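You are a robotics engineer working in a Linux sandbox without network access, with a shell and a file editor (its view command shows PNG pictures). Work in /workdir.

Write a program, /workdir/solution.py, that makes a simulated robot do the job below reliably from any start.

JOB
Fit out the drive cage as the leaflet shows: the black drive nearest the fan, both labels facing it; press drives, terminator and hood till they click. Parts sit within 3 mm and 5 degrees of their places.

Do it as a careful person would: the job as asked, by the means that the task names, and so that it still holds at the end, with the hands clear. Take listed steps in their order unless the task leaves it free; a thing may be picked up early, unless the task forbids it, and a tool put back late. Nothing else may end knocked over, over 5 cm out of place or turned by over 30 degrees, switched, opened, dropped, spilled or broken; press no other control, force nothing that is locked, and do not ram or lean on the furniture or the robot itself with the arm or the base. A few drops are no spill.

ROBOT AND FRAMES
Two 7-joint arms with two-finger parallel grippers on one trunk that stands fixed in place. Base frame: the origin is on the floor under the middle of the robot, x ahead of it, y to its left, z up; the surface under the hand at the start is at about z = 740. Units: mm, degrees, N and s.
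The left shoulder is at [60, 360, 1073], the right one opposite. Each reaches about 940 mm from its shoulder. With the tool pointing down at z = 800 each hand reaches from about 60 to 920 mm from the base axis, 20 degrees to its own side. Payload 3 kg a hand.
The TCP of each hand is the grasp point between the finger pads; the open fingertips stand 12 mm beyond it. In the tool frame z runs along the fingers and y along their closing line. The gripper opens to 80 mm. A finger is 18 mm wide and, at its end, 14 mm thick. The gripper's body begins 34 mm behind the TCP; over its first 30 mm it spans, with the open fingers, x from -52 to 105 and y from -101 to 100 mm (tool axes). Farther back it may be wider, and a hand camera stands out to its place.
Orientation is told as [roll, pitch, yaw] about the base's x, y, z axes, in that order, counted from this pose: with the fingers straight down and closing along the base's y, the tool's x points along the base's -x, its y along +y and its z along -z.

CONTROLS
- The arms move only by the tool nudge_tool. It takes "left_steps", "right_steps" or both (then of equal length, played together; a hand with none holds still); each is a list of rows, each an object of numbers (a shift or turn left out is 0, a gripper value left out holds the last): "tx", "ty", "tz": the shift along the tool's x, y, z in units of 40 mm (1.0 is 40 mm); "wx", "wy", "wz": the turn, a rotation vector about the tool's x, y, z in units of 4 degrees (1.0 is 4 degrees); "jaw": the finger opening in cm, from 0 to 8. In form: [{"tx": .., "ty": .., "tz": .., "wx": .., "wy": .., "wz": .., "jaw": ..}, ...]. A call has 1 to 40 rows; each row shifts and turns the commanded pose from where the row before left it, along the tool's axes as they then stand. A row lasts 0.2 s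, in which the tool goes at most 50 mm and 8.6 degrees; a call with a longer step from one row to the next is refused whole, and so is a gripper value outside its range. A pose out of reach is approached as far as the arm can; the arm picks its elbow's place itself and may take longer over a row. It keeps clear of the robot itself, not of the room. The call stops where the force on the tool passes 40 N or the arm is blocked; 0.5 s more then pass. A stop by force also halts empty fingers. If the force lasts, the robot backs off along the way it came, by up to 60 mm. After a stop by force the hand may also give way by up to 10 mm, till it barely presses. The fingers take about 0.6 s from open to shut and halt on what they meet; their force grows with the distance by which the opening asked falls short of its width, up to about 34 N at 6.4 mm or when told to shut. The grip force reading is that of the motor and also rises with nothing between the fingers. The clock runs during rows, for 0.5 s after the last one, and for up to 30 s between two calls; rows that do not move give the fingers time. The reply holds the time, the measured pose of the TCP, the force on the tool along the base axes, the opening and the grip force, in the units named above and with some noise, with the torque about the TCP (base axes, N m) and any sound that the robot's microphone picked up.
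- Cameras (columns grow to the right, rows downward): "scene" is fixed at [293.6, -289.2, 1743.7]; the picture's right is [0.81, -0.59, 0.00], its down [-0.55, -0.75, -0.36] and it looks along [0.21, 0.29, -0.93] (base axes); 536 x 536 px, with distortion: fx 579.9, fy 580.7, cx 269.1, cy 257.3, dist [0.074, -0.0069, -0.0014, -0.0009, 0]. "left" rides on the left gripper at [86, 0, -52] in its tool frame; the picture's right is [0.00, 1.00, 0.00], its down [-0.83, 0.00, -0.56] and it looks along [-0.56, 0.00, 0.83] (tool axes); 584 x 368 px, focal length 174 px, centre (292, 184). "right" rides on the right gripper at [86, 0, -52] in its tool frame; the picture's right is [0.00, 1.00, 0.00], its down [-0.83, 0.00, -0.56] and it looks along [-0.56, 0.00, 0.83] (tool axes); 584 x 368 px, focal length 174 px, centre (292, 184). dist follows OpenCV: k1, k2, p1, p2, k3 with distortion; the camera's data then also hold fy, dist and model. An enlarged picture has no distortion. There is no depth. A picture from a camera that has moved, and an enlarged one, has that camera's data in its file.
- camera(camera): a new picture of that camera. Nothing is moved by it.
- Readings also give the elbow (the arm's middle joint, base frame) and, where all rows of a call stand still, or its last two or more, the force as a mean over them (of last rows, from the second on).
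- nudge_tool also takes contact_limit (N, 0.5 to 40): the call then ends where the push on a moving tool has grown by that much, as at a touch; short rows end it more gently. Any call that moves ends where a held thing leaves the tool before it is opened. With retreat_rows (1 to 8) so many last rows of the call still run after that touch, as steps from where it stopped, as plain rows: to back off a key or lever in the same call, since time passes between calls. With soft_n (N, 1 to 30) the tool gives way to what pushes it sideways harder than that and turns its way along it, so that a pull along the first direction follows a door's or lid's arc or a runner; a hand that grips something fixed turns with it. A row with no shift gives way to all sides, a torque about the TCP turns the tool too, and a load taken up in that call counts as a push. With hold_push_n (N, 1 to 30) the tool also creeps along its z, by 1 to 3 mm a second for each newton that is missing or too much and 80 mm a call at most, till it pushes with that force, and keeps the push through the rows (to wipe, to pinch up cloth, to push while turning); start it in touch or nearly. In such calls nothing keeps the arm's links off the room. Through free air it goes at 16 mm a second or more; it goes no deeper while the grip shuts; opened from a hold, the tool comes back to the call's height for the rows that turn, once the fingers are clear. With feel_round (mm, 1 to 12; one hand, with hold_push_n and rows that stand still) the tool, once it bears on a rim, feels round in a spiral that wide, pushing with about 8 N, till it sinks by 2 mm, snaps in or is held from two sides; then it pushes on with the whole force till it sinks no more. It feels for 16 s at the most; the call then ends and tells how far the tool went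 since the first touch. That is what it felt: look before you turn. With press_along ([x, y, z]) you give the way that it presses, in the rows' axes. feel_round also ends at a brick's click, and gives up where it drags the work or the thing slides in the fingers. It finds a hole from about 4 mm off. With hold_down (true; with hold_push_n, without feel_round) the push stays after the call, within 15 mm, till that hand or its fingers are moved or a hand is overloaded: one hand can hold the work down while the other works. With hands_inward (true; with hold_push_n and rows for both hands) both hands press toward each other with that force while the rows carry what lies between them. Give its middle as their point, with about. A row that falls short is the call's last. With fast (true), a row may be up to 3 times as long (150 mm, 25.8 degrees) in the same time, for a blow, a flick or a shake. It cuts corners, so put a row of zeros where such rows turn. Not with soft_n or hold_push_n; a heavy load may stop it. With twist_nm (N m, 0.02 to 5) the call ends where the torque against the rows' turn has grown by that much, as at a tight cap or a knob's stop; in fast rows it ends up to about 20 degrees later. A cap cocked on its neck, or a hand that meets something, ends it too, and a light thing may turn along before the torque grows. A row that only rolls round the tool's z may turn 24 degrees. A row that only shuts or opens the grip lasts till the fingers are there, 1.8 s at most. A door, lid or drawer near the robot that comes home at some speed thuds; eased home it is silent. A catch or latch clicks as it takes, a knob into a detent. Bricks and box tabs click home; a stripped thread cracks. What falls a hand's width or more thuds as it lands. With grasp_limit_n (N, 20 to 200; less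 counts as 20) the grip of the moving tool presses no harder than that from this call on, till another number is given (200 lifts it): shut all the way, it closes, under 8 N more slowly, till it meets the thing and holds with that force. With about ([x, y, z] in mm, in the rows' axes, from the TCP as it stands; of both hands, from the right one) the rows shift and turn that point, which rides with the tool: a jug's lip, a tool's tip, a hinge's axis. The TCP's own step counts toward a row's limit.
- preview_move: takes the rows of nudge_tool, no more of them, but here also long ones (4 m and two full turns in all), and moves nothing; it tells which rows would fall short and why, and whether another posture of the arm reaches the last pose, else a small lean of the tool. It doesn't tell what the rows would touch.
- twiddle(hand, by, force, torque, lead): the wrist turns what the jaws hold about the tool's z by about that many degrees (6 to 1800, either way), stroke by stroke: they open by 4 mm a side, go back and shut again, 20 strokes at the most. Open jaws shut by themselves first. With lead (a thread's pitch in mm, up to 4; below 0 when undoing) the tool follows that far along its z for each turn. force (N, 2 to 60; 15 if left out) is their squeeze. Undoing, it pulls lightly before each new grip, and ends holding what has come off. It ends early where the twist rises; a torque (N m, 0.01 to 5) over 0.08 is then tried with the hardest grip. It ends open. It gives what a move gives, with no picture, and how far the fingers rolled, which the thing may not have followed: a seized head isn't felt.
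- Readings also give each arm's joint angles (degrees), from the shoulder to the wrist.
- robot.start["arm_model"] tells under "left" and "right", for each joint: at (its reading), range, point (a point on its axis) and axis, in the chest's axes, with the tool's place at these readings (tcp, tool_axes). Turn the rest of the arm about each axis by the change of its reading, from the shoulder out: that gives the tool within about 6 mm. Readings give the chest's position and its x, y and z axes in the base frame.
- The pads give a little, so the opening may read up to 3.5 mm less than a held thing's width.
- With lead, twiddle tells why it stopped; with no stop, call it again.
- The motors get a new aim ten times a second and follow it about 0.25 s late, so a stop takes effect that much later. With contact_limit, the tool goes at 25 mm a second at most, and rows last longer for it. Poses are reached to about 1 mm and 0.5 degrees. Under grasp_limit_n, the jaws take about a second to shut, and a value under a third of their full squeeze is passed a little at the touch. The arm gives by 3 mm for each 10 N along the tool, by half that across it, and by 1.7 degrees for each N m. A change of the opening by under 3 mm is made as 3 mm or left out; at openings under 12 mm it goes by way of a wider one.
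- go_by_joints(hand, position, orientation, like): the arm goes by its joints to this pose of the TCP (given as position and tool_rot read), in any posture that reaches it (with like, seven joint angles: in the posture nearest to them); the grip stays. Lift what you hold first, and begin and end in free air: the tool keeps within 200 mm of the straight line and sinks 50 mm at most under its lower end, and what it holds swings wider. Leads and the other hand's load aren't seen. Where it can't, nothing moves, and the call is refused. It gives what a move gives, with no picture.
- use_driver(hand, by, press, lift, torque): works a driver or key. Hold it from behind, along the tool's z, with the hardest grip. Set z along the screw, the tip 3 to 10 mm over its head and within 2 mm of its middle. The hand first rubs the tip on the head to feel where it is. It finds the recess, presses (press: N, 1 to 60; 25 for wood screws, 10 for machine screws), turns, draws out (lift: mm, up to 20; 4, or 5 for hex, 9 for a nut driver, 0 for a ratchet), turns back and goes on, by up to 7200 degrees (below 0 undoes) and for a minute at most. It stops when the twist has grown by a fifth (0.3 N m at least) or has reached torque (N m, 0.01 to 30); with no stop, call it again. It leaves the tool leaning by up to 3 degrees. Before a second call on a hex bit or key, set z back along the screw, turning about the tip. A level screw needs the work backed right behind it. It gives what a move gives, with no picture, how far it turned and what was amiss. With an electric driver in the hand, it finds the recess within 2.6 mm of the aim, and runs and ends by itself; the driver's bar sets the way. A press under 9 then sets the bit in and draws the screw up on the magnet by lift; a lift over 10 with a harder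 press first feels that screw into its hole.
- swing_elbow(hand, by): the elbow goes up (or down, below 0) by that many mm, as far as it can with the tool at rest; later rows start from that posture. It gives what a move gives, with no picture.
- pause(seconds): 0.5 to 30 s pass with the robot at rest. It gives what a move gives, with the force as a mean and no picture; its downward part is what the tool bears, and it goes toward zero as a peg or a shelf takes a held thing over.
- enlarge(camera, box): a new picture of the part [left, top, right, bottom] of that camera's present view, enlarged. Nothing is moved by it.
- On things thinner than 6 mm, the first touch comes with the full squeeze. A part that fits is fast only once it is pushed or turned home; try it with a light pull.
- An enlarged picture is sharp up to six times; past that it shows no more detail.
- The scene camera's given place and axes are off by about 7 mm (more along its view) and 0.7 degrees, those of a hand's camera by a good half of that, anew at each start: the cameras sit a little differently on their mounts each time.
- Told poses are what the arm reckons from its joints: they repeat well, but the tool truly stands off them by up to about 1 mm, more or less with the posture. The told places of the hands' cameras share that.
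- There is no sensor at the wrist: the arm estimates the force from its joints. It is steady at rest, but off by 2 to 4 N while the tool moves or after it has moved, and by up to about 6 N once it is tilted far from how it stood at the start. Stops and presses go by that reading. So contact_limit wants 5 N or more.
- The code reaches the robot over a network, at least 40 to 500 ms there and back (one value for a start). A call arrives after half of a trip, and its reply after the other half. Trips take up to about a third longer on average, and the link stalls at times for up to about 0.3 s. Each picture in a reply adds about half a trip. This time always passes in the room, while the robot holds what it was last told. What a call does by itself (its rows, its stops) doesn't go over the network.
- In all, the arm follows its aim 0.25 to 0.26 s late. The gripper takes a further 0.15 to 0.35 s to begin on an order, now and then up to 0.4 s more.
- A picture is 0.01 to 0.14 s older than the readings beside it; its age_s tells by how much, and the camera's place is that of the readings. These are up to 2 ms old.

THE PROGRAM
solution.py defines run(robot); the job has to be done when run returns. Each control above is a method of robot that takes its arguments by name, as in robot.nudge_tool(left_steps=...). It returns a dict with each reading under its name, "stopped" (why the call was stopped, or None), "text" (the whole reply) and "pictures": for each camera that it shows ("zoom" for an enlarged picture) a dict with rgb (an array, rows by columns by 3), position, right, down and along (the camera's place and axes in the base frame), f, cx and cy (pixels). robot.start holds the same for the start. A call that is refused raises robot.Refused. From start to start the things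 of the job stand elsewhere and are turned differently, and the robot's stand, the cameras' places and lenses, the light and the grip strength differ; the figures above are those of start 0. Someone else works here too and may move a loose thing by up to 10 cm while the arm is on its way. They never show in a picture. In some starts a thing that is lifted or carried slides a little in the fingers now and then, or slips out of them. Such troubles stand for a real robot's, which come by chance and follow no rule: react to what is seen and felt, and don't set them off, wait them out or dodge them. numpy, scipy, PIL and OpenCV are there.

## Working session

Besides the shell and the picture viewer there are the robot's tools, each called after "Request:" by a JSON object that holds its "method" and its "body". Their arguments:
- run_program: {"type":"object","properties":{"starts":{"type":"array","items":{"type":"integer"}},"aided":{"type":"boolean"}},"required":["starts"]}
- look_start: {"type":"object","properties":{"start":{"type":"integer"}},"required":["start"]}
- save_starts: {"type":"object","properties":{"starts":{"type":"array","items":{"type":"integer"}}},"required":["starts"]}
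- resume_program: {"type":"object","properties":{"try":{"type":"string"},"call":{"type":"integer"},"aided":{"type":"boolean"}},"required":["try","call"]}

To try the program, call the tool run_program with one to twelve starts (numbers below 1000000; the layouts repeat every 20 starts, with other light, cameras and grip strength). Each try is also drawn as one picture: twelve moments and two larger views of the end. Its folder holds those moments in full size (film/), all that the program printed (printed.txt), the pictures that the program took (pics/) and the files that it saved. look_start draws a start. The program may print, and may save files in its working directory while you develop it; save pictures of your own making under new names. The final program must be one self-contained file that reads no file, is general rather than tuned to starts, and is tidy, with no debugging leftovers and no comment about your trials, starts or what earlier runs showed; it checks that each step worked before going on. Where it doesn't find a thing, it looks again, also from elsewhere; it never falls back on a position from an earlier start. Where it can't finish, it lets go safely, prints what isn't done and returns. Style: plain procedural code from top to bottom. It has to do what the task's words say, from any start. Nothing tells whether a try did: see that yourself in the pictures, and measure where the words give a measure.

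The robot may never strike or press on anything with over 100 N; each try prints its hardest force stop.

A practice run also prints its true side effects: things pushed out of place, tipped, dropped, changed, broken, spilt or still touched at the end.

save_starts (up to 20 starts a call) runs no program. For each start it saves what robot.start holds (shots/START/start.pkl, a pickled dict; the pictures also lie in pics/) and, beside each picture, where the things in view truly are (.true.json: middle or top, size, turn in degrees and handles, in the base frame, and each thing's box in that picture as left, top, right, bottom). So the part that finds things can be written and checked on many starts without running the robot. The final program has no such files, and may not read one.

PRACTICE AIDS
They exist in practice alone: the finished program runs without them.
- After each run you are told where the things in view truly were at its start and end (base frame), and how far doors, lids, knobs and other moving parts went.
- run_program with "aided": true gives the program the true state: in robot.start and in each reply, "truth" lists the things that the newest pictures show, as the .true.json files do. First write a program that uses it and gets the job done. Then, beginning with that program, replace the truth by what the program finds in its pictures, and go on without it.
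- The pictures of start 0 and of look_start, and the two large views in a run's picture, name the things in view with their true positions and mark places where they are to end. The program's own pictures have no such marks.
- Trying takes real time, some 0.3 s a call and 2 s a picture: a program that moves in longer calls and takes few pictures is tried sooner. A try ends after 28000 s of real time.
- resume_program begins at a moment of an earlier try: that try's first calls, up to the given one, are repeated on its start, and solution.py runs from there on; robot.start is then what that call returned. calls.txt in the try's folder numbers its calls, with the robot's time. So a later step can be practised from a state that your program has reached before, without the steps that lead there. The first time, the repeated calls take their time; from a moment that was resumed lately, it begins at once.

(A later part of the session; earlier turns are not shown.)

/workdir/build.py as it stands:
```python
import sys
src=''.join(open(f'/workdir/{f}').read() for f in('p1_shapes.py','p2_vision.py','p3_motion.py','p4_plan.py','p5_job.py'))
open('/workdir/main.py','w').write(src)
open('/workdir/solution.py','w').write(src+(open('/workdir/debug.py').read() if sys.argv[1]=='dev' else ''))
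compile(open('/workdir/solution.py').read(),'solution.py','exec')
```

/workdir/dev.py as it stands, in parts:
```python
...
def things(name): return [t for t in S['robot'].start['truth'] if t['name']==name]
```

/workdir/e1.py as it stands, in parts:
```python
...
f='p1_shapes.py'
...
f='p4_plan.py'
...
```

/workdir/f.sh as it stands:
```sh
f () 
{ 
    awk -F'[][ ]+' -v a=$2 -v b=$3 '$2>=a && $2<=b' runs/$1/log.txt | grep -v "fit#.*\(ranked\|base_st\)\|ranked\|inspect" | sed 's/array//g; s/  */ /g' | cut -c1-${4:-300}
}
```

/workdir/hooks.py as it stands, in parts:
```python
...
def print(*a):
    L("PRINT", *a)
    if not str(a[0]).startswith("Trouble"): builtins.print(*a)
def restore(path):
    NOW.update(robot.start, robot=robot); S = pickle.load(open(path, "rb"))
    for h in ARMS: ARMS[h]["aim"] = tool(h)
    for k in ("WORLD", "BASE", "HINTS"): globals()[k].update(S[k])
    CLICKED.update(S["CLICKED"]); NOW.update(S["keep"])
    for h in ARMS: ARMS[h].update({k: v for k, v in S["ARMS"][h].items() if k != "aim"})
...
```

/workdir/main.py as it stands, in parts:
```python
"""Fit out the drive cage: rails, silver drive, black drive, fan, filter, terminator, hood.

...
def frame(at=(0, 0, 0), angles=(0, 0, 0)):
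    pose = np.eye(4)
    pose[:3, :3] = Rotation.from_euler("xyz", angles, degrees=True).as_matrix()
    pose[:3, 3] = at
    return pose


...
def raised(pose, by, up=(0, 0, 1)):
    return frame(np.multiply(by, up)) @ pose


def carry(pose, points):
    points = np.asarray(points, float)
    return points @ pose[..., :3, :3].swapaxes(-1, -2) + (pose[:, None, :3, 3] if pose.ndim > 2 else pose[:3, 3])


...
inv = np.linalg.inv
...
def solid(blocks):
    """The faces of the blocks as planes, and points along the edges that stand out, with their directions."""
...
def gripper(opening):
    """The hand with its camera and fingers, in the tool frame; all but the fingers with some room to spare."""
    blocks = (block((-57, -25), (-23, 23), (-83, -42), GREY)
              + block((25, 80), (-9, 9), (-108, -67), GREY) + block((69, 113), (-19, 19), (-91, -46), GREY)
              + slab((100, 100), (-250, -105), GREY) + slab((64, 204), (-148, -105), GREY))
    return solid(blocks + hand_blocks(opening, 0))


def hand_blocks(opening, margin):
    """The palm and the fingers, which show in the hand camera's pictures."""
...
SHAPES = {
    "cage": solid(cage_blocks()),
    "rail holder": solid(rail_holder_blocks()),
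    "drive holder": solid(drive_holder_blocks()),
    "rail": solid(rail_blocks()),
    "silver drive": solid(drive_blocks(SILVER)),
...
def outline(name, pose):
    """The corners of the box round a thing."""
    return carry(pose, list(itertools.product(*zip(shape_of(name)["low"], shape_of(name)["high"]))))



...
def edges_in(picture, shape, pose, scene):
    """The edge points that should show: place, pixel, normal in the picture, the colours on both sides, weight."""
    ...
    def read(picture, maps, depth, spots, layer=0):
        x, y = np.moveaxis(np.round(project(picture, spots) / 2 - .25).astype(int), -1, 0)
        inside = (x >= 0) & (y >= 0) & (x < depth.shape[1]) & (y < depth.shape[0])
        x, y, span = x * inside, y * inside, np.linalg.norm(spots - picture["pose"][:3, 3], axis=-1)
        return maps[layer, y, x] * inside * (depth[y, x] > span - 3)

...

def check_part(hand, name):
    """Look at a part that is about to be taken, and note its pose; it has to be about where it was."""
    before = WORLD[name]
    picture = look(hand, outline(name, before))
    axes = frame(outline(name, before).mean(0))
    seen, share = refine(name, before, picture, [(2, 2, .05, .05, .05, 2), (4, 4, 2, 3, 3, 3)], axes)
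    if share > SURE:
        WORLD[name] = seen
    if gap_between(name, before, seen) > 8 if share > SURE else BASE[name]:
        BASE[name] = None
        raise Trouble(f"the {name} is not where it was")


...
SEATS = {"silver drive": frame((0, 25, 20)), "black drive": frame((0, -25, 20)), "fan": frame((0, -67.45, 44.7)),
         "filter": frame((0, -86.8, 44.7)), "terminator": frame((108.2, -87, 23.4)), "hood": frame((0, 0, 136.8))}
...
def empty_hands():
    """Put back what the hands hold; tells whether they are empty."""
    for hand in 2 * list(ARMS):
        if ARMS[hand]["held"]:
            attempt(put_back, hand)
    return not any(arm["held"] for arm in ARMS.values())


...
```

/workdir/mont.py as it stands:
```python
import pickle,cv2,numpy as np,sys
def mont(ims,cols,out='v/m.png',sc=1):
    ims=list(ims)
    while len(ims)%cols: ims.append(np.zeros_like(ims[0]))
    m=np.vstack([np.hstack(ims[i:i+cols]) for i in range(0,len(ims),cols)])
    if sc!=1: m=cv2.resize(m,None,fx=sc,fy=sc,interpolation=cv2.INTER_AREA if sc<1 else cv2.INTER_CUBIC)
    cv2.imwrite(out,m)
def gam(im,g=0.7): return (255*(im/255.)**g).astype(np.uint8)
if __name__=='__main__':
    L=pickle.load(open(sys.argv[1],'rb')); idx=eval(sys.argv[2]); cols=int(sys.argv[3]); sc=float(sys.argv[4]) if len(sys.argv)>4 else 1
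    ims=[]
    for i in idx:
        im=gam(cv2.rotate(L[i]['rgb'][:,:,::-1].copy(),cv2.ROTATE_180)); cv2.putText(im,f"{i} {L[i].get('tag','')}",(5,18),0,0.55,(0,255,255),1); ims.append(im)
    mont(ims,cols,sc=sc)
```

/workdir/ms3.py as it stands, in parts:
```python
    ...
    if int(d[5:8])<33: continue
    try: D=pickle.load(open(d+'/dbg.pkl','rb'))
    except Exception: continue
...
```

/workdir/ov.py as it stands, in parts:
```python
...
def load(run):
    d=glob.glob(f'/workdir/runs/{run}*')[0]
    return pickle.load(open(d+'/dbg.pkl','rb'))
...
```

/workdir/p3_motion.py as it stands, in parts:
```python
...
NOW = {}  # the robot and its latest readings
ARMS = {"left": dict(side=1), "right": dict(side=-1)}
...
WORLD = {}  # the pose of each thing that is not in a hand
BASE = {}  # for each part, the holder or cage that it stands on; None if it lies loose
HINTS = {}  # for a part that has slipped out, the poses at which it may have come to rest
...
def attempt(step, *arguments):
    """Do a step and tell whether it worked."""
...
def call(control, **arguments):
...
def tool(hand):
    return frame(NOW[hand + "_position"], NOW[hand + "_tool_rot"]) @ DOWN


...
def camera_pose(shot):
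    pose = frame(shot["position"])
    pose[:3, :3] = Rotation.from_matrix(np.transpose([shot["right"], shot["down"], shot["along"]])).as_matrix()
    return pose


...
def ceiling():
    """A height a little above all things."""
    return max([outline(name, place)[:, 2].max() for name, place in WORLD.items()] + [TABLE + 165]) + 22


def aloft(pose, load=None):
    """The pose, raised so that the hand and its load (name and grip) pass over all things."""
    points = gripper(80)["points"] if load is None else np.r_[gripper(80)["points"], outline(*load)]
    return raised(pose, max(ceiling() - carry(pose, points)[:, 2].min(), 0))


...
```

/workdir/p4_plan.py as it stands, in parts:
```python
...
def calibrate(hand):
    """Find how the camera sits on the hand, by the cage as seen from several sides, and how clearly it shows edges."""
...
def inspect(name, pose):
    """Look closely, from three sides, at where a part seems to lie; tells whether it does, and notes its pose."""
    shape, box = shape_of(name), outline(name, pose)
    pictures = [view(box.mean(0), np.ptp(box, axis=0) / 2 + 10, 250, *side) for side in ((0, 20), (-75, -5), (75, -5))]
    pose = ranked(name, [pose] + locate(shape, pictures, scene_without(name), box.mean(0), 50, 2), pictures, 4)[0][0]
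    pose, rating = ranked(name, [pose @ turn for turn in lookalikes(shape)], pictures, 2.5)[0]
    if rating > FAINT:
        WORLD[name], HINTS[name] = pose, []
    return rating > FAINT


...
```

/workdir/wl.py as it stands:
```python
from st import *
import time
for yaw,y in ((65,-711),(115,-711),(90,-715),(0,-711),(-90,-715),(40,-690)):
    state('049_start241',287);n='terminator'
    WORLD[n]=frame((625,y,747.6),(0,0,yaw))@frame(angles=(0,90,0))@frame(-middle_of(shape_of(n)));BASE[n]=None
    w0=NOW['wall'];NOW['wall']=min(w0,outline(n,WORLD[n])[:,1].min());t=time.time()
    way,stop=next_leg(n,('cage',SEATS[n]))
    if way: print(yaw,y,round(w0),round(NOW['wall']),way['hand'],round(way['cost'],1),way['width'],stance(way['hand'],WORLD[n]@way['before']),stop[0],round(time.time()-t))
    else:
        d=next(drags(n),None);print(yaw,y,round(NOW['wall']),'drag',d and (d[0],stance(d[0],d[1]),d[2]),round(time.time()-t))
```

```bash
cd /workdir && python3 - <<'E'
s=open('p3_motion.py').read()
old='''    """The pose, raised so that the hand and its load (name and grip) pass over all things."""
    points = gripper(80)["points"] if load is None else np.r_[gripper(80)["points"], outline(*load)]
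    return raised(pose, max(ceiling() - carry(pose, points)[:, 2].min(), 0))
'''
new='''    """The pose, shifted so that the hand and its load (name and grip) pass over all things and clear of the wall."""
    points = gripper(80)["points"] if load is None else np.r_[gripper(80)["points"], outline(*load)]
    return frame(np.maximum((-np.inf, NOW["wall"], ceiling()) - carry(pose, points).min(0), 0)) @ pose
'''
assert old in s; open('p3_motion.py','w').write(s.replace(old,new))
s=open('p4_plan.py').read()
old='''        WORLD[name], HINTS[name] = pose, []
'''
new=old+'''        NOW["wall"] = min(NOW["wall"], outline(name, pose)[:, 1].min() + 8)  # where a part can lie, there is room
'''
assert old in s; open('p4_plan.py','w').write(s.replace(old,new))
E
cat > RESUME <<'E'
restore("/workdir/runs/049_start241/state_287.pkl")
for h, arm in ARMS.items():
    shot = call("camera", camera=h)["pictures"][h]
    ground = np.median(shot["rgb"], (0, 1)) + 1
    arm.update(aim=tool(h), camera=inv(tool(h)) @ camera_pose(shot), mount=np.eye(4), lens={k: shot[k] for k in ("f", "cx", "cy")}, size=np.array(shot["rgb"].shape[1::-1]), balance=np.float32((1.02, 1, .94) * (ground[1] / ground)), clarity=.8, held=None)
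    calibrate(h) if h == "right" else None
WORLD["terminator"], BASE["terminator"] = frame((620, -560, 746.2)), None
for name in ("terminator", "hood"):
    for _ in range(6):
        empty_hands()
        if attempt(install, name, SEATS[name]): break
for hand in ARMS: attempt(park, hand)
E
python3 build.py dev && OMP_NUM_THREADS=1 python3 wl.py && OMP_NUM_THREADS=1 python3 tp4.py "range(0,20,4)"
```

```text
65 -711 -677 -738 right 14.9 47.1 [ 634.4 -690.8  762.3    0.    51.9   65. ] drive holder 1
115 -711 -738 drag ('right', array([ 613.9, -693.1,  773.9,    1. ,  -19.2,  -82.5]), array([ 1.2, 79.3,  0. ])) 5
90 -715 -677 -733 right 16.9 47.1 [ 625.  -697.4  762.8   -2.8  -29.3  -84.2] drive holder 1
0 -711 -677 -735 right 10.8 36.800000000000004 [ 625.  -684.1  756.     0.   -17.4  -90. ] None 14
-90 -715 -733 drag ('right', array([ 638.5, -705.3,  772.8,  -15.5,  -30.7,  -81.2]), array([32.7, 98.3,  0. ])) 12
40 -690 -720 drag ('right', array([ 637.8, -674. ,  774. ,   -4.8,  -24.6,  -73.7]), array([47.6, 79.1,  0. ])) 5
 0 l 0.0 l 0.0 l 0.0 r 0.0 r 1.1 r 1.2 r 0.4 r 0.0 via('r', [52.0, -50.0]) 0.3 r 0.0  2 s
 4 l 0.0 l 0.5 r 0.0 r 0.0 r 0.0 r 0.0 l 0.0 l 0.0 r 0.0 r 0.0  1 s
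 8 l 0.0 l 0.0 l 1.1 r 0.4 r 0.0 r 0.0 l 0.0 l 0.0 r 0.0 r 0.0  1 s
12 l 0.7 l 1.8 r 5.0 r 2.7 r 0.1 r 0.1 via('r', [55.0, -75.0]) 0.3 r 1.9 r 0.9 r 0.0  1 s
16 l 0.0 l 0.0 l 0.0 l 0.0 r 0.5 r 0.5 l 0.0 l 0.0 r 1.4 r 0.0  1 s
```

Request:
{"method": "resume_program", "body": {"try": "050_start261", "call": 384, "aided": true}}

```text
start 261: the program ran to its end; ended at 1575 s after 397 calls; force stops 0; side effects: none; picture: runs/051_start261/film.png
truly, at the start (base frame, mm): drive cage middle [674.0, -81.0, 812.0], turned -91.0 degrees; guide rail middle [714.0, 266.0, 823.0], turned 83.0 degrees; guide rail middle [708.0, 215.0, 823.0], turned 83.0 degrees; guide rail middle [701.0, 163.0, 823.0], turned -97.0 degrees; guide rail middle [695.0, 112.0, 823.0], turned -97.0 degrees; fan cassette middle [623.0, 251.0, 801.0], turned -97.0 degrees; dust filter middle [611.0, 148.0, 801.0], turned -97.0 degrees; silver disk drive middle [742.0, -290.0, 828.0], turned -79.0 degrees; black disk drive middle [683.0, -302.0, 828.0], turned -79.0 degrees; terminator middle [640.0, -415.0, 771.0], turned -79.0 degrees; cage hood middle [557.0, -288.0, 775.0], turned -79.0 degrees; rail holder middle [667.0, 194.0, 762.0], turned -97.0 degrees; drive holder middle [665.0, -336.0, 765.0], turned -79.0 degrees
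truly, at the end (base frame, mm): drive cage middle [674.0, -81.0, 812.0], turned -91.0 degrees; fan cassette middle [639.0, -56.0, 836.0], turned -91.0 degrees; dust filter middle [620.0, -56.0, 836.0], turned -91.0 degrees; terminator middle [629.0, -718.0, 748.0], turned -88.0 degrees; cage hood middle [707.0, -57.0, 904.0], turned -91.0 degrees
real s 1025 pics 79 clicks 3
```

```bash
cd /workdir && . ./f.sh; f 051_start261 0 400 250 | grep -v "fit#" | head -90
```

```text
[ 2 799] calibrate right
[ 16 823] calibrate -> (([ 4.08, 1.18, -0.59, -0.49, -0.18, -0.36]), ([705.98, -56.1 , 740. , 0. , 0. , -91.01]))
[ 16 823] install =========== terminator
[ 16 823] seek terminator
[ 30 860] seek -> err [-0.28 1.7 0.93] tilt 90/90 at [ 625. -709. 749.] zrow [ 1. -0.01 0.01]
[ 30 860] next_leg -> no way
[ 30 860] drag terminator
[ 36 890] nudge right 11 6 F [2.0, -0.7, -1.6] w 0.0 z 773.8 TOUCH 
[ 37 896] nudge right 24 push6 F [-2.2, -19.1, 17.7] w 0.0 z 757.9 
[ 39 899] drag -> err [ 13.93 16.76 -10.07] tilt 90/180 at [ 639. -655. 749.] zrow [ 1. -0.01 0.01]
[ 39 899] TROUBLE in install the terminator lay where no hand could take it
[ 39 899] PRINT Trouble: the terminator lay where no hand could take it.
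[ 39 899] install =========== terminator
[ 39 899] seek terminator
[ 49 919] seek -> err [-0.24 1.08 -5.28] tilt 1/180 at [ 625. -671. 754.] zrow [-0.03 -0.01 1. ]
[ 49 919] next_leg -> ('', 'right', 'cost', 0.3, 'w', 47, 'skew', ([0., 0., 0.]), 'lean', [4, 5], 'to', 'drive holder', ([ 72.2, -40.1, 19.4, 0. , 0. , 180. ]), 'tool on part', ([ 0. , 0. , 20.74, 0. , -5. , 0. ]))
[ 57 943] way_up -> [0. 0. 1.]
[ 59 946] jaws -> (0, 47.5)
[ 60 951] pick -> ('right', 'w', 47.5, 'F', [0.8, -1.0, -2.6], ([-1.03, 0. , 20.3 , 0. , -4.86, 0. ]), 'sag', 1, [-21, 38, -8, 108, 3, 32, 43])
[ 62 958] TROUBLE in measure the terminator does not show in the hand
[ 62 958] TROUBLE in align the terminator does not show in the hand
[ 62 958] TROUBLE in insert the terminator does not show in the hand
[ 62 958] TROUBLE in install the terminator does not show in the hand
[ 62 958] PRINT Trouble: the terminator does not show in the hand.
[ 62 958] put_back right
[ 63 965] nudge right 26 F [1.4, -2.4, -1.6] w 37.5 z 955.6 !!stopped in row 26 (right hand): the held thing left the tool; the commanded pose is now the measured one {'heard': 'thud'}
[ 63 965] PRINT Trouble: the terminator slipped out of the fingers.
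[ 63 965] install =========== terminator
[ 63 965] seek terminator
[ 73 983] seek -> err [-0.01 0.89 0.23] tilt 92/90 at [ 626. -707. 748.] zrow [-1. 0. -0.04]
[ 73 983] next_leg -> ('', 'right', 'cost', 18.0, 'w', 47, 'skew', ([0., 0., 0.]), 'lean', [27, 65], 'to', 'drive holder', ([ 72.2, -40.1, 19.4, 0. , 0. , 180. ]), 'tool on part', ([-13.03, 0. , 33.33, 0. , 64.72, 180. ]))
[ 85 1012] way_up -> [0. 0. 1.]
[ 87 1015] jaws -> (0, 46.9)
[ 88 1020] pick -> ('right', 'w', 46.9, 'F', [1.7, -0.7, -3.3], ([-10.29, 0. , 34.27, 0. , 64.78, 180. ]), 'sag', 4, [-12, 38, -18, 114, -30, 16, 80])
[ 90 1025] measure -> err [0.59 1.46 2.72] tilt 7/2 at [ 641. -412. 949.] zrow [ 0.13 -0. 0.99]
[ 95 1038] measure -> err [-0.29 2.46 2.31] tilt 1/5 at [ 640. -414. 784.] zrow [0.02 0. 1. ]
[ 98 1041] align -> (([ 0.14, 0.25, 13.58, -0.33, -0.08, -0.02]), 'sag', 2, [-28, 47, 9, 95, 41, 77, 36])
[ 99 1043] nudge right 11 7 F [0.4, -1.4, 1.9] w 46.8 z 803.8 TOUCH 
[ 99 1043] sink -> 7.6
[101 1044] measure -> err [0.03 1.88 1.67] tilt 0/6 at [ 640. -414. 785.] zrow [-0. -0. 1.]
[104 1047] align -> (([ 0.29, -0.35, 13.22, -0.25, 0.39, 0.33]), 'sag', 2, [-28, 47, 9, 94, 40, 77, 36])
[105 1049] nudge right 11 7 F [1.6, -1.8, 1.0] w 46.8 z 804.1 TOUCH 
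[105 1049] sink -> 8.9
[107 1050] measure -> err [0.45 2.54 1.86] tilt 0/6 at [ 639. -414. 784.] zrow [-0.01 -0. 1. ]
[110 1053] align -> (([-0.56, -0.37, 13.59, -0.3 , 0.25, 0.16]), 'sag', 1, [-28, 47, 9, 95, 40, 77, 36])
[111 1055] nudge right 11 7 F [1.0, -1.5, 1.3] w 46.8 z 803.8 TOUCH 
[111 1055] sink -> 8.2
[113 1056] measure -> err [0.51 2.36 2.19] tilt 1/6 at [ 640. -414. 785.] zrow [-0.01 -0. 1. ]
[116 1059] align -> (([-0.25, 0.46, 13.11, -0.27, 0.55, 0.05]), 'sag', 2, [-28, 47, 9, 94, 40, 77, 36])
[117 1061] nudge right 11 7 F [1.3, -1.0, 0.6] w 46.8 z 804.3 TOUCH 
[117 1061] sink -> 8.7
[119 1062] measure -> err [0.48 1.92 1.75] tilt 0/6 at [ 640. -415. 785.] zrow [-0. -0. 1.]
[121 1064] align -> (([ 0.12, 0.12, 13.85, -0.26, 0.18, 0.17]), 'sag', 1, [-28, 47, 9, 95, 40, 77, 36])
[122 1066] nudge right 11 7 F [0.6, -1.1, 1.7] w 46.8 z 804.1 TOUCH 
[122 1066] sink -> 8.6
[124 1067] measure -> err [0.62 2.52 2.02] tilt 0/6 at [ 640. -414. 785.] zrow [-0. -0. 1.]
[127 1070] align -> (([-0.52, -0.23, 13.32, -0.36, 0.2 , 0.15]), 'sag', 1, [-28, 47, 9, 94, 40, 78, 36])
[128 1072] nudge right 11 7 F [0.6, -3.3, 1.7] w 46.8 z 804.1 TOUCH 
[128 1072] sink -> 8.3
[129 1073] TROUBLE in insert the terminator does not go home
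[129 1073] TROUBLE in install the terminator does not go home
[129 1073] PRINT Trouble: the terminator does not go home.
[129 1073] put_back right
[133 1090] nudge right 14 7 F [1.4, -0.3, -0.1] w 46.8 z 760.1 TOUCH 
[134 1092] bear -> (([-0.8, -0.1, 2.5]), -2, ([-294.62, 69.34, -16.82, -0.76, 81.35, 1.41]))
[134 1092] lower -> (np.float64(0.2), [1.3, -0.7, 0.4])
[136 1094] jaws -> (58.8, 58.8)
[137 1096] install =========== terminator
[137 1096] seek terminator
[148 1117] seek -> err [-0.23 1.35 0.62] tilt 92/90 at [ 629. -709. 749.] zrow [ 1. -0.01 -0.03]
[148 1117] next_leg -> ('', 'right', 'cost', 16.8, 'w', 47, 'skew', ([-0.24, 0. , -0. ]), 'lean', [27, 64], 'to', 'drive holder', ([ 72.2, -40.1, 19.4, 0. , 0. , 0. ]), 'tool on part', ([10.14, 0. , 33.13, 0. , 64.17, 0. ]))
[159 1145] way_up -> [0. 0. 1.]
[161 1148] jaws -> (0, 46.9)
[162 1153] pick -> ('right', 'w', 46.9, 'F', [2.4, -0.4, -1.5], ([10.09, 0. , 32.53, 0. , 64.67, 0. ]), 'sag', 5, [-11, 39, -20, 113, -28, 16, 79])
[164 1158] measure -> err [0.43 2.57 2.05] tilt 7/1 at [ 641. -411. 948.] zrow [-0.12 -0.02 0.99]
[169 1171] measure -> err [-0.46 2.67 1.56] tilt 0/7 at [ 640. -414. 785.] zrow [-0. -0. 1.]
[172 1174] align -> (([ 0.73, 0.14, 13.71, -0.03, -0.24, 0.22]), 'sag', 1, [-28, 48, 9, 94, 41, 78, 35])
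[173 1176] nudge right 11 7 F [1.2, -0.6, 0.7] w 46.9 z 801.8 TOUCH 
[173 1176] sink -> 9.9
[175 1177] measure -> err [-0.25 1.88 1.93] tilt 1/7 at [ 640. -416. 784.] zrow [0.02 0. 1. ]
[178 1180] align -> (([-0.28, -0.26, 12.29, 0.14, -0.07, -0.12]), 'sag', 1, [-28, 49, 9, 93, 42, 79, 35])
[179 1182] nudge right 10 7 F [2.1, -0.4, 1.8] w 46.9 z 801.1 TOUCH 
[179 1182] sink -> 8.1
[181 1183] measure -> err [0.25 2.32 1.59] tilt 0/6 at [ 640. -414. 785.] zrow [-0.01 0. 1. ]
[182 1184] align -> (([ 0.24, 0.2 , 12.98, 0.13, 0.05, -0.08]), 'sag', 1, [-28, 49, 9, 93, 42, 80, 35])
[183 1186] nudge right 10 7 F [1.6, -0.9, 0.5] w 46.9 z 801.5 TOUCH 
[183 1186] sink -> 9.4
[185 1187] measure -> err [-0.54 2.54 1.4 ] tilt 1/6 at [ 640. -415. 783.] zrow [-0.02 -0. 1. ]
[188 1189] measure -> err [-0.8 3.01 1.49] tilt 0/8 at [ 640. -413. 785.] zrow [ 0.01 -0. 1. ]
[188 1189] align -> (([-0.17, -0.01, 13.4 , -0.05, -0.41, -0.1 ]), 'sag', 1, [-27, 47, 9, 94, 41, 78, 35])
```

```bash
cd /workdir && . ./f.sh; f 051_start261 60 99 150 | grep "fit#.*measure"; f 051_start261 162 170 150 | grep "fit#.*measure"; f 051_start261 200 400 200 | grep -v "fit#" | grep "PRINT\|seek ->\|next_leg\|pick" | cut -c1-210
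```

```text
[ 62 958] fit#10 measure terminator pic19 f=317 share=0.41 d= [-1.03 -1.09 -0.25 -0.08 -0.56 -0.3 ]
[ 62 958] fit#11 measure terminator pic19 f=317 share=0.41 d= [-0.99 -1.12 -0.23 -0.09 -0.56 -0.45]
[ 62 958] fit#12 measure terminator pic19 f=317 share=0.43 d= [-1.54 -0.95 -0.56 -0.27 -1.22 -0.23]
[ 62 958] fit#13 measure terminator pic19 f=317 share=0.45 d= [ 0.56 -1.91 0.74 1.39 1.08 -2.71]
[ 62 958] fit#14 measure terminator pic19 f=317 share=0.41 d= [ 1.36 -2.1 1.19 0.72 1.45 -2.01]
[ 90 1025] fit#19 measure terminator pic26 f=831 share=0.73 d= [ 1.41 -1.07 0.4 -0.18 -1.77 0.6 ]
[ 90 1025] fit#20 measure terminator pic26 f=831 share=0.75 d= [ 2.88 -0.02 -3.17 -0.08 0. 0.56]
[ 90 1025] fit#21 measure terminator pic26 f=831 share=0.74 d= [ 1.21 -1.2 1.09 -0.47 -1.97 0.53]
[ 90 1025] fit#22 measure terminator pic26 f=831 share=0.86 d= [ 1.1 -0.97 -1.04 0.02 -7.67 0.64]
[ 90 1025] fit#23 measure terminator pic26 f=831 share=0.87 d= [ 1.11 -1.02 -1.04 0.33 -7.65 0.69]
[ 95 1038] fit#25 measure terminator pic27 f=549 share=0.79 d= [ 0.16 0.05 0.02 0.02 -0.01 -0.08]
[ 95 1038] fit#26 measure terminator pic27 f=549 share=0.82 d= [ 0.15 0.01 0.08 0.02 0. -0.08]
[ 95 1038] fit#27 measure terminator pic27 f=549 share=0.82 d= [ 0.12 0.05 -0.22 0.17 -0.6 -0.01]
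[ 95 1038] fit#28 measure terminator pic27 f=549 share=0.83 d= [ 0.12 -0.11 -0.2 0.98 -0.6 0.03]
[ 95 1038] fit#29 measure terminator pic27 f=549 share=0.86 d= [ 0.11 -0.14 -0.2 1.12 -0.62 0.04]
[164 1158] fit#65 measure terminator pic39 f=838 share=0.72 d= [ 0. 0.01 0.24 0.01 0.62 -0.03]
[164 1158] fit#66 measure terminator pic39 f=838 share=0.71 d= [-0.36 -0.79 2.14 -0.12 0.38 -0.11]
[164 1158] fit#67 measure terminator pic39 f=838 share=0.74 d= [-0.28 -0.79 1.8 -0.27 0.48 -0.12]
[164 1158] fit#68 measure terminator pic39 f=838 share=0.73 d= [-0.44 -1.13 -0.37 -0.68 -7.12 -0.23]
[164 1158] fit#69 measure terminator pic39 f=838 share=0.82 d= [-0.37 -0.84 -0.65 1.21 -7.09 0.14]
[169 1171] fit#71 measure terminator pic40 f=538 share=0.79 d= [ 0.19 0.12 -0.36 -0.02 -0.44 -0.15]
[169 1171] fit#72 measure terminator pic40 f=538 share=0.77 d= [ 0.23 0.16 -0.41 -0.02 0.16 -0.15]
[169 1171] fit#73 measure terminator pic40 f=538 share=0.81 d= [ 0.22 0.2 -0.66 -0.07 -0.4 -0.14]
[169 1171] fit#74 measure terminator pic40 f=538 share=0.81 d= [ 0.23 0.28 -0.74 -0.42 -0.4 -0.17]
[169 1171] fit#75 measure terminator pic40 f=538 share=0.82 d= [ 0.23 0.29 -0.77 -0.43 -0.39 -0.15]
[203 1206] PRINT Trouble: the terminator does not go home.
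[222 1252] seek -> err [-0.49 0.55 -0.2 ] tilt 92/90 at [ 630. -709. 748.] zrow [ 1. -0. -0.04]
[222 1252] next_leg -> ('', 'right', 'cost', 16.9, 'w', 47, 'skew', ([0., 0., 0.]), 'lean', [28, 64], 'to', 'drive holder', ([ 72.2, -40.1, 19.4, 0. , 0. , 0. ]), 'tool on part', ([13.9 , 0. , 27.22, 
[238 1290] pick -> ('right', 'w', 46.9, 'F', [1.7, 1.0, -2.1], ([10.83, 0. , 25.86, 0. , 63.7 , 0. ]), 'sag', 5, [-11, 39, -20, 112, -32, 16, 82])
[280 1344] PRINT Trouble: the terminator does not go home.
[299 1390] seek -> err [-0.24 1.37 0.92] tilt 92/90 at [ 631. -710. 749.] zrow [ 1. -0. -0.03]
[299 1390] next_leg -> ('', 'right', 'cost', 18.9, 'w', 47, 'skew', ([12.59, -0. , 5.86]), 'lean', [29, 63], 'to', 'drive holder', ([ 72.2, -40.1, 19.4, 0. , 0. , 0. ]), 'tool on part', ([14.62, 0. , 
[312 1426] pick -> ('right', 'w', 47.1, 'F', [1.8, -0.7, -3.3], ([14.88, 0. , 23.94, 0. , 62.52, 0. ]), 'sag', 4, [-8, 43, -17, 106, -35, 33, 97])
[353 1480] PRINT Trouble: the terminator does not go home.
[361 1504] next_leg -> ('', 'right', 'cost', 0.2, 'w', 12, 'skew', ([0., 0., 0.]), 'lean', [6, 0], 'to', 'cage', ([ 0. , 0. , 136.8, 0. , 0. , 0. ]), 'tool on part', ([ 0., 0., 49., 0., -0., 180.]))
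[376 1538] pick -> ('right', 'w', 12.8, 'F', [1.5, -0.6, -4.1], ([ -0.63, 0. , 49.11, 0. , -0.06, 180. ]), 'sag', 3, [-17, 17, 24, 140, -28, 22, -70])
[397 1575] PRINT real s 1025 pics 79 clicks 3
```

```bash
cd /workdir && python3 ov.py 051_start261 "['26',21,22,'39',67,69]" 3 1.05
```

```text
(no output)
```

View /workdir/v/m.png

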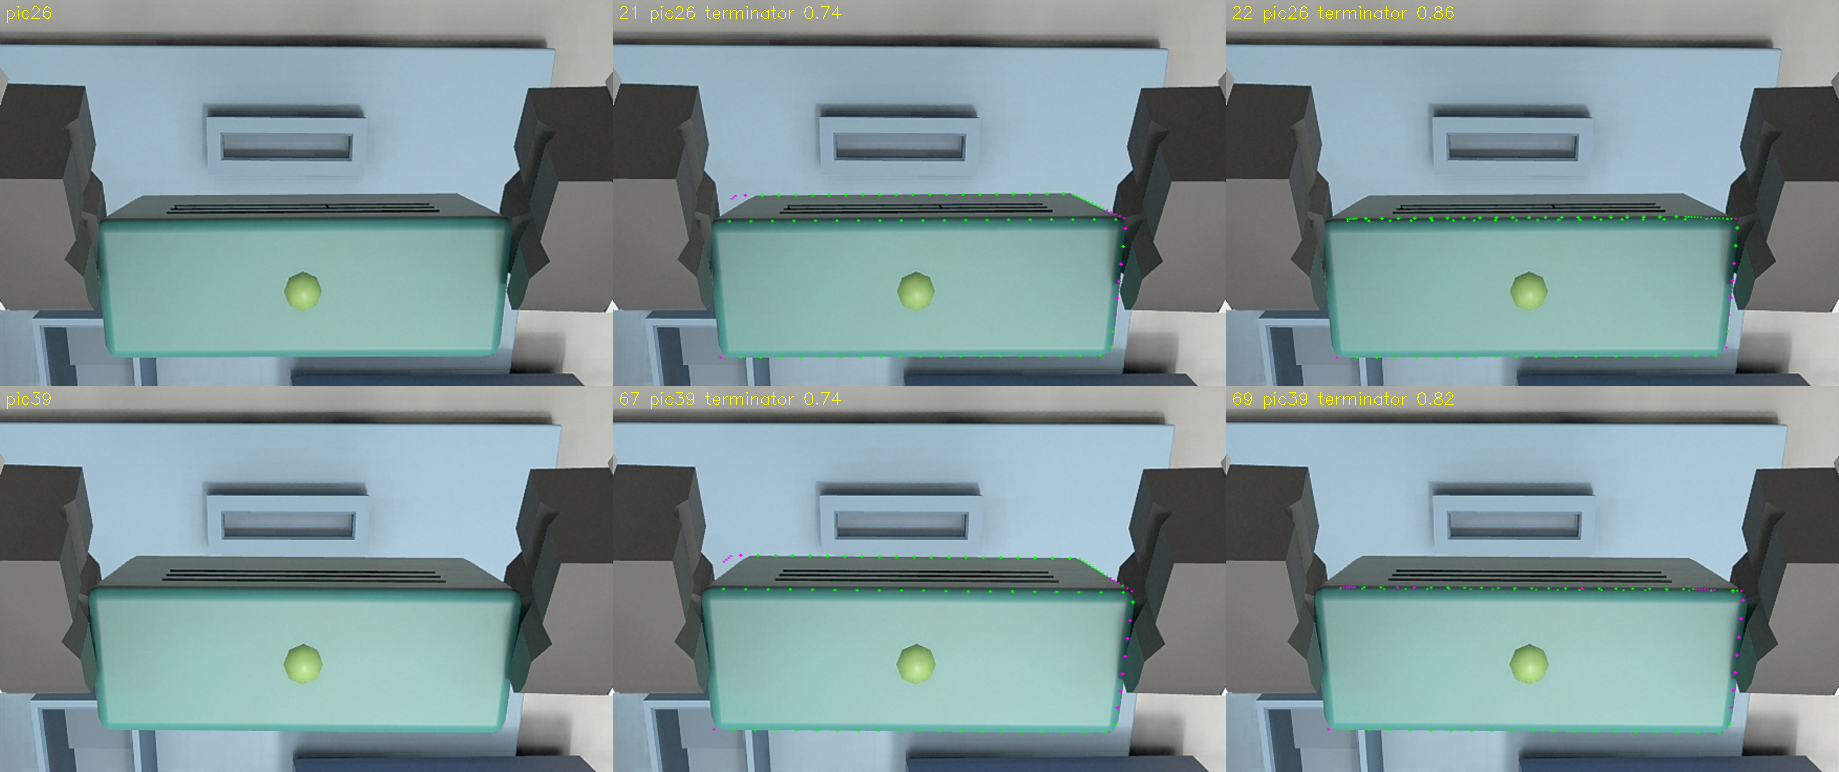

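```bash
cd /workdir && cat > ms4.py <<'E'
import pickle,glob,sys,numpy as np,itertools
from main import *
TN = {'rail':'guide rail','fan':'fan cassette','filter':'dust filter','terminator':'terminator','hood':'cage hood','black drive':'black disk drive','silver drive':'silver disk drive'}
rows=[]
for d in sorted(glob.glob('runs/0[345]*_start*')):
    if int(d[5:8])<33: continue
    try: D=pickle.load(open(d+'/dbg.pkl','rb'))
    except Exception: continue
    F=list(enumerate(D['fits']))
    for key,g in itertools.groupby(F,lambda x:(x[1]['who'],tuple(x[1]['pics']),x[1]['name'])):
        g=list(g);i=g[0][0];g=[x[1] for x in g]
        if key[0] not in('measure','check_part','seated') or len(g)<2: continue
        P=D['pics'][key[1][0]];T=[t for t in P.get('truth') or [] if t['name']==TN[key[2]] and 'centre' in t]
        if not T: continue
        if len(g)==5: g=g[2:]
        n=key[2];cs=[outline(n,x['pose']).mean(0) for x in g];t=min(T,key=lambda t:np.linalg.norm(cs[0]-t['centre']))
        sh=[x['share'] for x in g]
        if max(sh[1:])-sh[0]<.02: rows.append((d[5:],i,key[0],n,sh,None,None,None));continue
        pic=dict(pose=P['pose'],f=P['f'],centre=P['centre'],size=P['size'],screen=[(solid(hand_blocks(max(P['width'],0),2)),P['tool'])])
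        shown=[edges_in(pic,SHAPES[n],x['pose'],[(SHAPES[a],b) for a,b in x['scene']])[4].sum() for x in g]
        tl=[np.degrees(np.arccos(np.clip(x['pose'][2,2],-1,1)))-(t.get('tilt') or 0) for x in g]
        rows.append((d[5:],i,key[0],n,sh,shown,[np.linalg.norm(c-t['centre']) for c in cs],tl))
pickle.dump(rows,open('ms4.pkl','wb'));print(len(rows))
E
OMP_NUM_THREADS=1 python3 ms4.py && cat > ms5.py <<'E'
import pickle,numpy as np
np.set_printoptions(precision=2,suppress=True,linewidth=200)
R=[r for r in pickle.load(open('ms4.pkl','rb')) if r[5] is not None]
def win(r,p,k): 
    s=np.array(r[4]);w=np.array(r[5])+1e-6;return int(np.argmax(s*(w/w.max())**p-k*np.sqrt(np.arange(len(s)))))
def win2(r,p,k):
    s=np.array(r[4]);w=np.array(r[5])+1e-6;return int(np.argmax(s*np.minimum(w/w[0],1)**p-k*np.sqrt(np.arange(len(s)))))
err=lambda r,i:r[6][i]+.5*abs(r[7][i])
for f in(win,win2):
  for p in(0,.5,1):
    for k in(.05,.07):
        e=np.array([err(r,f(r,p,k))-min(err(r,i) for i in range(len(r[4]))) for r in R]);print(f.__name__,p,k,len(R),e.mean().round(3),(e>1.5).sum(),(e>3).sum())
for r in R:
    a,b=win(r,0,.05),win2(r,1,.05)
    if a!=b or err(r,b)-min(err(r,i) for i in range(len(r[4])))>2.5: print(r[0],r[1],r[2],r[3],a,b,np.array(r[4]),np.array(r[5]).round(),np.array(r[6]).round(1),np.array(r[7]).round())
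E
python3 ms5.py | cut -c1-170
```

```text
2864
win 0 0.05 682 0.595 84 36
win 0 0.07 682 0.572 82 34
win 0.5 0.05 682 0.567 77 33
win 0.5 0.07 682 0.573 82 34
win 1 0.05 682 0.532 72 28
win 1 0.07 682 0.524 71 28
win2 0 0.05 682 0.595 84 36
win2 0 0.07 682 0.572 82 34
win2 0.5 0.05 682 0.564 76 34
win2 0.5 0.07 682 0.545 78 32
win2 1 0.05 682 0.543 73 30
win2 1 0.07 682 0.485 66 25
033_start112 61 seated rail 0 0 [0.1  0.14] [64. 83.] [101.6  97.8] [0. 1.]
033_start112 64 seated rail 1 1 [0.06 0.12] [45. 54.] [102.7 106.1] [0. 1.]
033_start112 76 seated rail 1 1 [0.09 0.18] [51. 72.] [32.  35.4] [-24. -23.]
033_start114 61 seated rail 1 0 [0.06 0.12] [77. 72.] [33.7 31.4] [-28. -27.]
033_start116 72 check_part rail 1 0 [0.67 0.74] [148. 143.] [0.4 1. ] [0. 1.]
033_start116 76 measure rail 2 2 [0.11 0.32 0.62] [76. 74. 59.] [18.7  6.7 20.2] [-0. -2. -9.]
033_start120 52 check_part rail 1 0 [0.74 0.81] [107. 104.] [4.3 1.9] [ 1. -1.]
033_start120 106 measure rail 2 0 [0.71 0.76 0.78] [97. 94. 96.] [2.6 1.8 1.3] [0. 0. 0.]
033_start120 114 measure rail 1 2 [0.68 0.74 0.76] [ 96.  92. 100.] [1.9 1.2 0.9] [0. 0. 0.]
033_start120 122 measure rail 1 2 [0.69 0.75 0.76] [96. 92. 96.] [2.3 1.8 1.6] [0. 0. 0.]
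033_start120 126 measure rail 1 0 [0.69 0.74 0.76] [ 94.  93. 133.] [2.1 0.9 0.4] [1. 0. 1.]
033_start121 56 seated rail 0 0 [0.14 0.16] [52. 52.] [42.7 39.7] [-30. -29.]
033_start121 61 measure rail 1 2 [0.53 0.62 0.63] [66. 65. 66.] [8.5 0.5 0.9] [-0. -0.  0.]
033_start122 30 seated rail 1 0 [0.09 0.15] [51. 41.] [86.2 85.4] [0. 1.]
033_start122 42 seated rail 1 0 [0.06 0.12] [65. 48.] [85.9 85.4] [0. 1.]
033_start123 64 seated rail 1 1 [0.08 0.14] [50. 69.] [23.7 29.8] [-15. -14.]
033_start123 97 seated rail 1 1 [0.04 0.12] [63. 85.] [50.3 51.9] [0. 3.]
037_start124 149 check_part terminator 1 1 [0.63 0.86] [57. 48.] [1.9 3.8] [0. 3.]
037_start125 151 check_part terminator 1 1 [0.67 0.87] [58. 49.] [1.4 2.6] [0. 3.]
037_start127 83 check_part silver drive 1 0 [0.83 0.89] [79. 74.] [1. 1.] [0. 0.]
037_start128 143 check_part terminator 1 1 [0.68 0.89] [46. 47.] [1.1 2.6] [0. 3.]
037_start129 175 check_part terminator 1 0 [0.77 0.84] [57. 48.] [0.7 2. ] [0. 3.]
037_start131 161 check_part hood 1 0 [0.26 0.35] [183. 149.] [30.9 26.2] [1. 0.]
037_start132 161 check_part terminator 1 1 [0.66 0.86] [57. 48.] [1.4 3.3] [0. 3.]
037_start134 146 check_part terminator 1 0 [0.7  0.85] [57. 48.] [0.9 2.6] [0. 3.]
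039_start220 157 check_part terminator 1 0 [0.68 0.83] [57. 48.] [1.3 3.1] [0. 3.]
044_start141 31 check_part silver drive 1 0 [0.75 0.81] [97. 96.] [0.6 0.8] [-0. -0.]
044_start143 27 check_part silver drive 1 0 [0.95 1.  ] [79. 78.] [0.5 0.8] [0. 0.]
045_start152 111 seated black drive 1 1 [0.43 0.51] [120. 113.] [0.2 7.4] [0. 0.]
045_start157 87 check_part silver drive 1 0 [0.73 0.81] [82. 78.] [1.1 1.4] [0. 0.]
045_start157 147 check_part terminator 1 1 [0.64 0.83] [57. 48.] [1.4 2.6] [0. 3.]
045_start158 94 measure rail 1 2 [0.5  0.61 0.62] [56. 54. 55.] [3.9 1.4 1.5] [-1. -1. -1.]
045_start158 131 seated black drive 1 1 [0.45 0.52] [65. 67.] [ 1.4 13.3] [0. 3.]
045_start158 172 check_part terminator 1 0 [0.72 0.85] [57. 48.] [1.3 2.7] [0. 3.]
045_start160 143 check_part terminator 1 0 [0.71 0.82] [57. 48.] [0.9 3.2] [0. 3.]
045_start162 80 seated rail 1 0 [0.61 0.66] [52. 48.] [1.1 2.4] [0. 1.]
045_start162 146 check_part terminator 1 1 [0.69 0.92] [58. 49.] [1.5 2.9] [0. 3.]
045_start163 124 seated fan 1 0 [0.97 1.02] [22. 22.] [1.4 1.7] [0. 1.]
045_start163 145 check_part terminator 1 1 [0.7  0.82] [46. 45.] [1.3 6.3] [0. 1.]
046_start164 68 seated rail 1 0 [0.03 0.09] [71. 52.] [102.2 101.2] [0. 1.]
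046_start165 36 seated rail 0 0 [0.04 0.08] [77. 61.] [161.2 156.1] [-90. -89.]
046_start165 153 check_part terminator 1 1 [0.6  0.82] [93. 93.] [1.1 6.7] [-3. -5.]
046_start166 81 seated fan 1 0 [0.32 0.38] [83. 79.] [889.8 885.4] [-90. -89.]
046_start166 87 seated fan 0 0 [0.37 0.41] [83. 66.] [888.3 885.9] [-90. -87.]
046_start167 27 check_part rail 1 0 [0.64 0.69] [105. 104.] [1.1 2.3] [0. 1.]
046_start167 92 seated fan 1 1 [0.18 0.44] [115.  86.] [78.5 89. ] [0. 1.]
046_start167 98 seated fan 0 0 [0.2  0.23] [70. 78.] [77.6 70.4] [0. 1.]
046_start167 104 seated fan 1 0 [0.21 0.4 ] [109.  68.] [77.7 82.4] [0. 1.]
046_start167 110 seated fan 1 1 [0.21 0.45] [116.  87.] [78.4 90.1] [0. 1.]
046_start167 172 measure terminator 1 0 [0.72 0.78 0.75] [56. 33. 54.] [1.3 2.4 1.4] [ 1. -4. -2.]
046_start167 187 check_part terminator 1 0 [0.72 0.77] [64. 63.] [2.2 1.8] [2. 1.]
046_start168 38 check_part rail 1 1 [0.48 0.59] [97. 98.] [12.3 15.2] [ 1. -0.]
046_start168 109 check_part filter 1 0 [0.8  0.86] [155. 153.] [0.8 1.2] [0. 0.]
046_start169 149 check_part terminator 1 1 [0.67 0.86] [57. 49.] [0.8 2.2] [0. 3.]
046_start169 177 measure terminator 1 0 [0.75 0.82 0.58] [21. 19. 49.] [3.4 0.9 4.6] [-6. -6.  4.]
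046_start169 193 measure terminator 1 0 [0.67 0.75 0.72] [49. 22. 48.] [2.3 1.5 5.2] [-5. -5. -4.]
046_start169 205 measure terminator 1 0 [0.77 0.82 0.63] [44. 25. 46.] [0.8 0.9 1.7] [-5. -6. -1.]
046_start169 209 measure terminator 1 0 [0.75 0.87 0.8 ] [30. 25. 45.] [1.4 0.1 3.5] [-6. -6. -4.]
046_start169 225 measure terminator 1 2 [0.57 0.82 0.84] [54. 51. 53.] [5.  1.6 1.6] [0. 2. 3.]
046_start169 246 check_part terminator 1 1 [0.78 0.87] [69. 69.] [0.4 4.2] [0. 0.]
046_start170 93 seated filter 1 1 [0.05 0.14] [158. 122.] [40.8 49. ] [-55. -54.]
046_start170 137 check_part hood 1 0 [0.7  0.81] [200. 181.] [2.1 2. ] [-0. -0.]
048_start231 83 check_part silver drive 1 0 [0.88 0.95] [79. 76.] [0.6 1. ] [0. 0.]
048_start231 146 check_part terminator 1 0 [0.71 0.87] [58. 49.] [0.9 2.7] [0. 3.]
048_start236 71 measure rail 1 0 [0.63 0.71 0.72] [76. 72. 71.] [4.4 1.2 1.9] [-0. -0. -0.]
048_start239 57 measure rail 2 0 [0.74 0.73 0.82] [82. 82. 63.] [1.2 1.2 4.3] [-0. -0.  1.]
048_start239 109 measure rail 0 0 [0.77 0.77 0.81] [103. 102.  68.] [3.9 5.  1.6] [-2. -2. -1.]
048_start239 117 measure rail 0 0 [0.77 0.78 0.8 ] [110.  93.  72.] [3.9 6.3 1.9] [-2. -3. -1.]
049_start240 133 check_part terminator 1 1 [0.7  0.95] [57. 48.] [0.8 2.2] [0. 3.]
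049_start241 130 check_part terminator 1 1 [0.64 0.83] [57. 48.] [1.9 3.1] [0. 3.]
049_start242 150 check_part terminator 1 0 [0.67 0.81] [57. 48.] [1.1 3. ] [0. 3.]
049_start243 127 check_part terminator 1 1 [0.61 0.74] [45. 47.] [0.8 2.4] [0. 2.]
049_start244 118 check_part filter 1 0 [0.75 0.81] [148. 145.] [0.8 1.3] [0. 0.]
049_start244 130 check_part terminator 1 0 [0.7  0.86] [57. 48.] [1.  2.2] [0. 3.]
049_start245 127 check_part terminator 1 0 [0.68 0.83] [57. 48.] [1.  2.1] [0. 3.]
049_start245 138 seated terminator 1 0 [0.85 0.9 ] [76. 75.] [2.  1.9] [0. 2.]
049_start246 96 seated black drive 1 1 [0.39 0.46] [50. 51.] [ 1.1 13. ] [0. 1.]
049_start247 127 check_part terminator 1 0 [0.72 0.83] [57. 48.] [1.4 2.6] [0. 3.]
049_start249 31 check_part rail 1 0 [0.53 0.63] [127. 115.] [4.8 9.6] [-0.  4.]
049_start249 178 check_part terminator 1 0 [0.75 0.85] [57. 49.] [1.2 1.4] [0. 3.]
051_start261 65 measure terminator 2 0 [0.74 0.73 0.82] [52. 31. 32.] [3.4 3.8 3.3] [-0.  6.  6.]
051_start261 117 measure terminator 1 1 [0.78 0.84 0.83] [43. 46. 46.] [1.9 2.9 3. ] [3. 7. 7.]
051_start261 169 measure terminator 1 2 [0.53 0.86 0.86] [54. 50. 52.] [4.6 2.5 2.7] [1. 5. 6.]
```

```bash
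cd /workdir && cat > ms6.py <<'E'
import pickle,numpy as np
R=[r for r in pickle.load(open('ms4.pkl','rb')) if r[5] is not None and max(r[4])>.45 and min(r[6])<4]
def win(r,p,k,tol):
    s=np.array(r[4]);w=np.array(r[5])+1e-6;return int(np.argmax(s*np.minimum(tol*w/w[0],1)**p-k*np.sqrt(np.arange(len(s)))))
err=lambda r,i:r[6][i]+.5*abs(r[7][i])
for p,tol in((0,1),(1,1),(1,1.05),(1,1.1),(2,1.05),(2,1.1),(3,1.1)):
    out=''
    for who in('measure','check_part','seated'):
        e=np.array([err(r,win(r,p,.05,tol))-min(err(r,i) for i in range(len(r[4]))) for r in R if r[2]==who]);out+=f' {who} n={len(e)} {e.mean():.3f} {(e>1.5).sum()} {(e>2.5).sum()} |'
    print(p,tol,out)
for r in R:
    b=win(r,2,.05,1.08)
    if r[2]=='measure' and err(r,b)-min(err(r,i) for i in range(len(r[4])))>1.5: print(r[0],r[1],r[3],b,np.round(r[4],2),np.round(r[5]),np.round(r[6],1),np.round(r[7]))
E
python3 ms6.py
```

```text
0 1  measure n=109 0.345 11 6 | check_part n=447 0.464 48 23 | seated n=44 0.946 4 3 |
1 1  measure n=109 0.356 10 4 | check_part n=447 0.385 38 13 | seated n=44 0.879 3 3 |
1 1.05  measure n=109 0.308 8 3 | check_part n=447 0.424 42 18 | seated n=44 0.904 3 3 |
1 1.1  measure n=109 0.263 7 3 | check_part n=447 0.453 46 22 | seated n=44 0.946 4 3 |
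2 1.05  measure n=109 0.308 8 3 | check_part n=447 0.340 30 6 | seated n=44 0.904 3 3 |
2 1.1  measure n=109 0.275 7 3 | check_part n=447 0.389 37 13 | seated n=44 0.946 4 3 |
3 1.1  measure n=109 0.275 7 3 | check_part n=447 0.363 32 8 | seated n=44 0.946 4 3 |
045_start158 62 rail 0 [0.61 0.64 0.63] [66. 60. 60.] [3.1 1.6 1.6] [0. 0. 0.]
046_start169 157 terminator 1 [0.73 0.84 0.78] [48. 45. 44.] [2.5 1.5 1. ] [1. 6. 6.]
048_start239 109 rail 0 [0.77 0.77 0.81] [103. 102.  68.] [3.9 5.  1.6] [-2. -2. -1.]
048_start239 117 rail 0 [0.77 0.78 0.8 ] [110.  93.  72.] [3.9 6.3 1.9] [-2. -3. -1.]
051_start261 19 terminator 1 [0.74 0.86 0.87] [51. 49. 49.] [4.  3.1 3.1] [-0.  5.  5.]
051_start261 43 terminator 0 [0.82 0.67 0.85] [29. 44. 23.] [3.3 3.6 3.2] [-5. -1. -5.]
051_start261 117 terminator 1 [0.78 0.84 0.83] [43. 46. 46.] [1.9 2.9 3. ] [3. 7. 7.]
```

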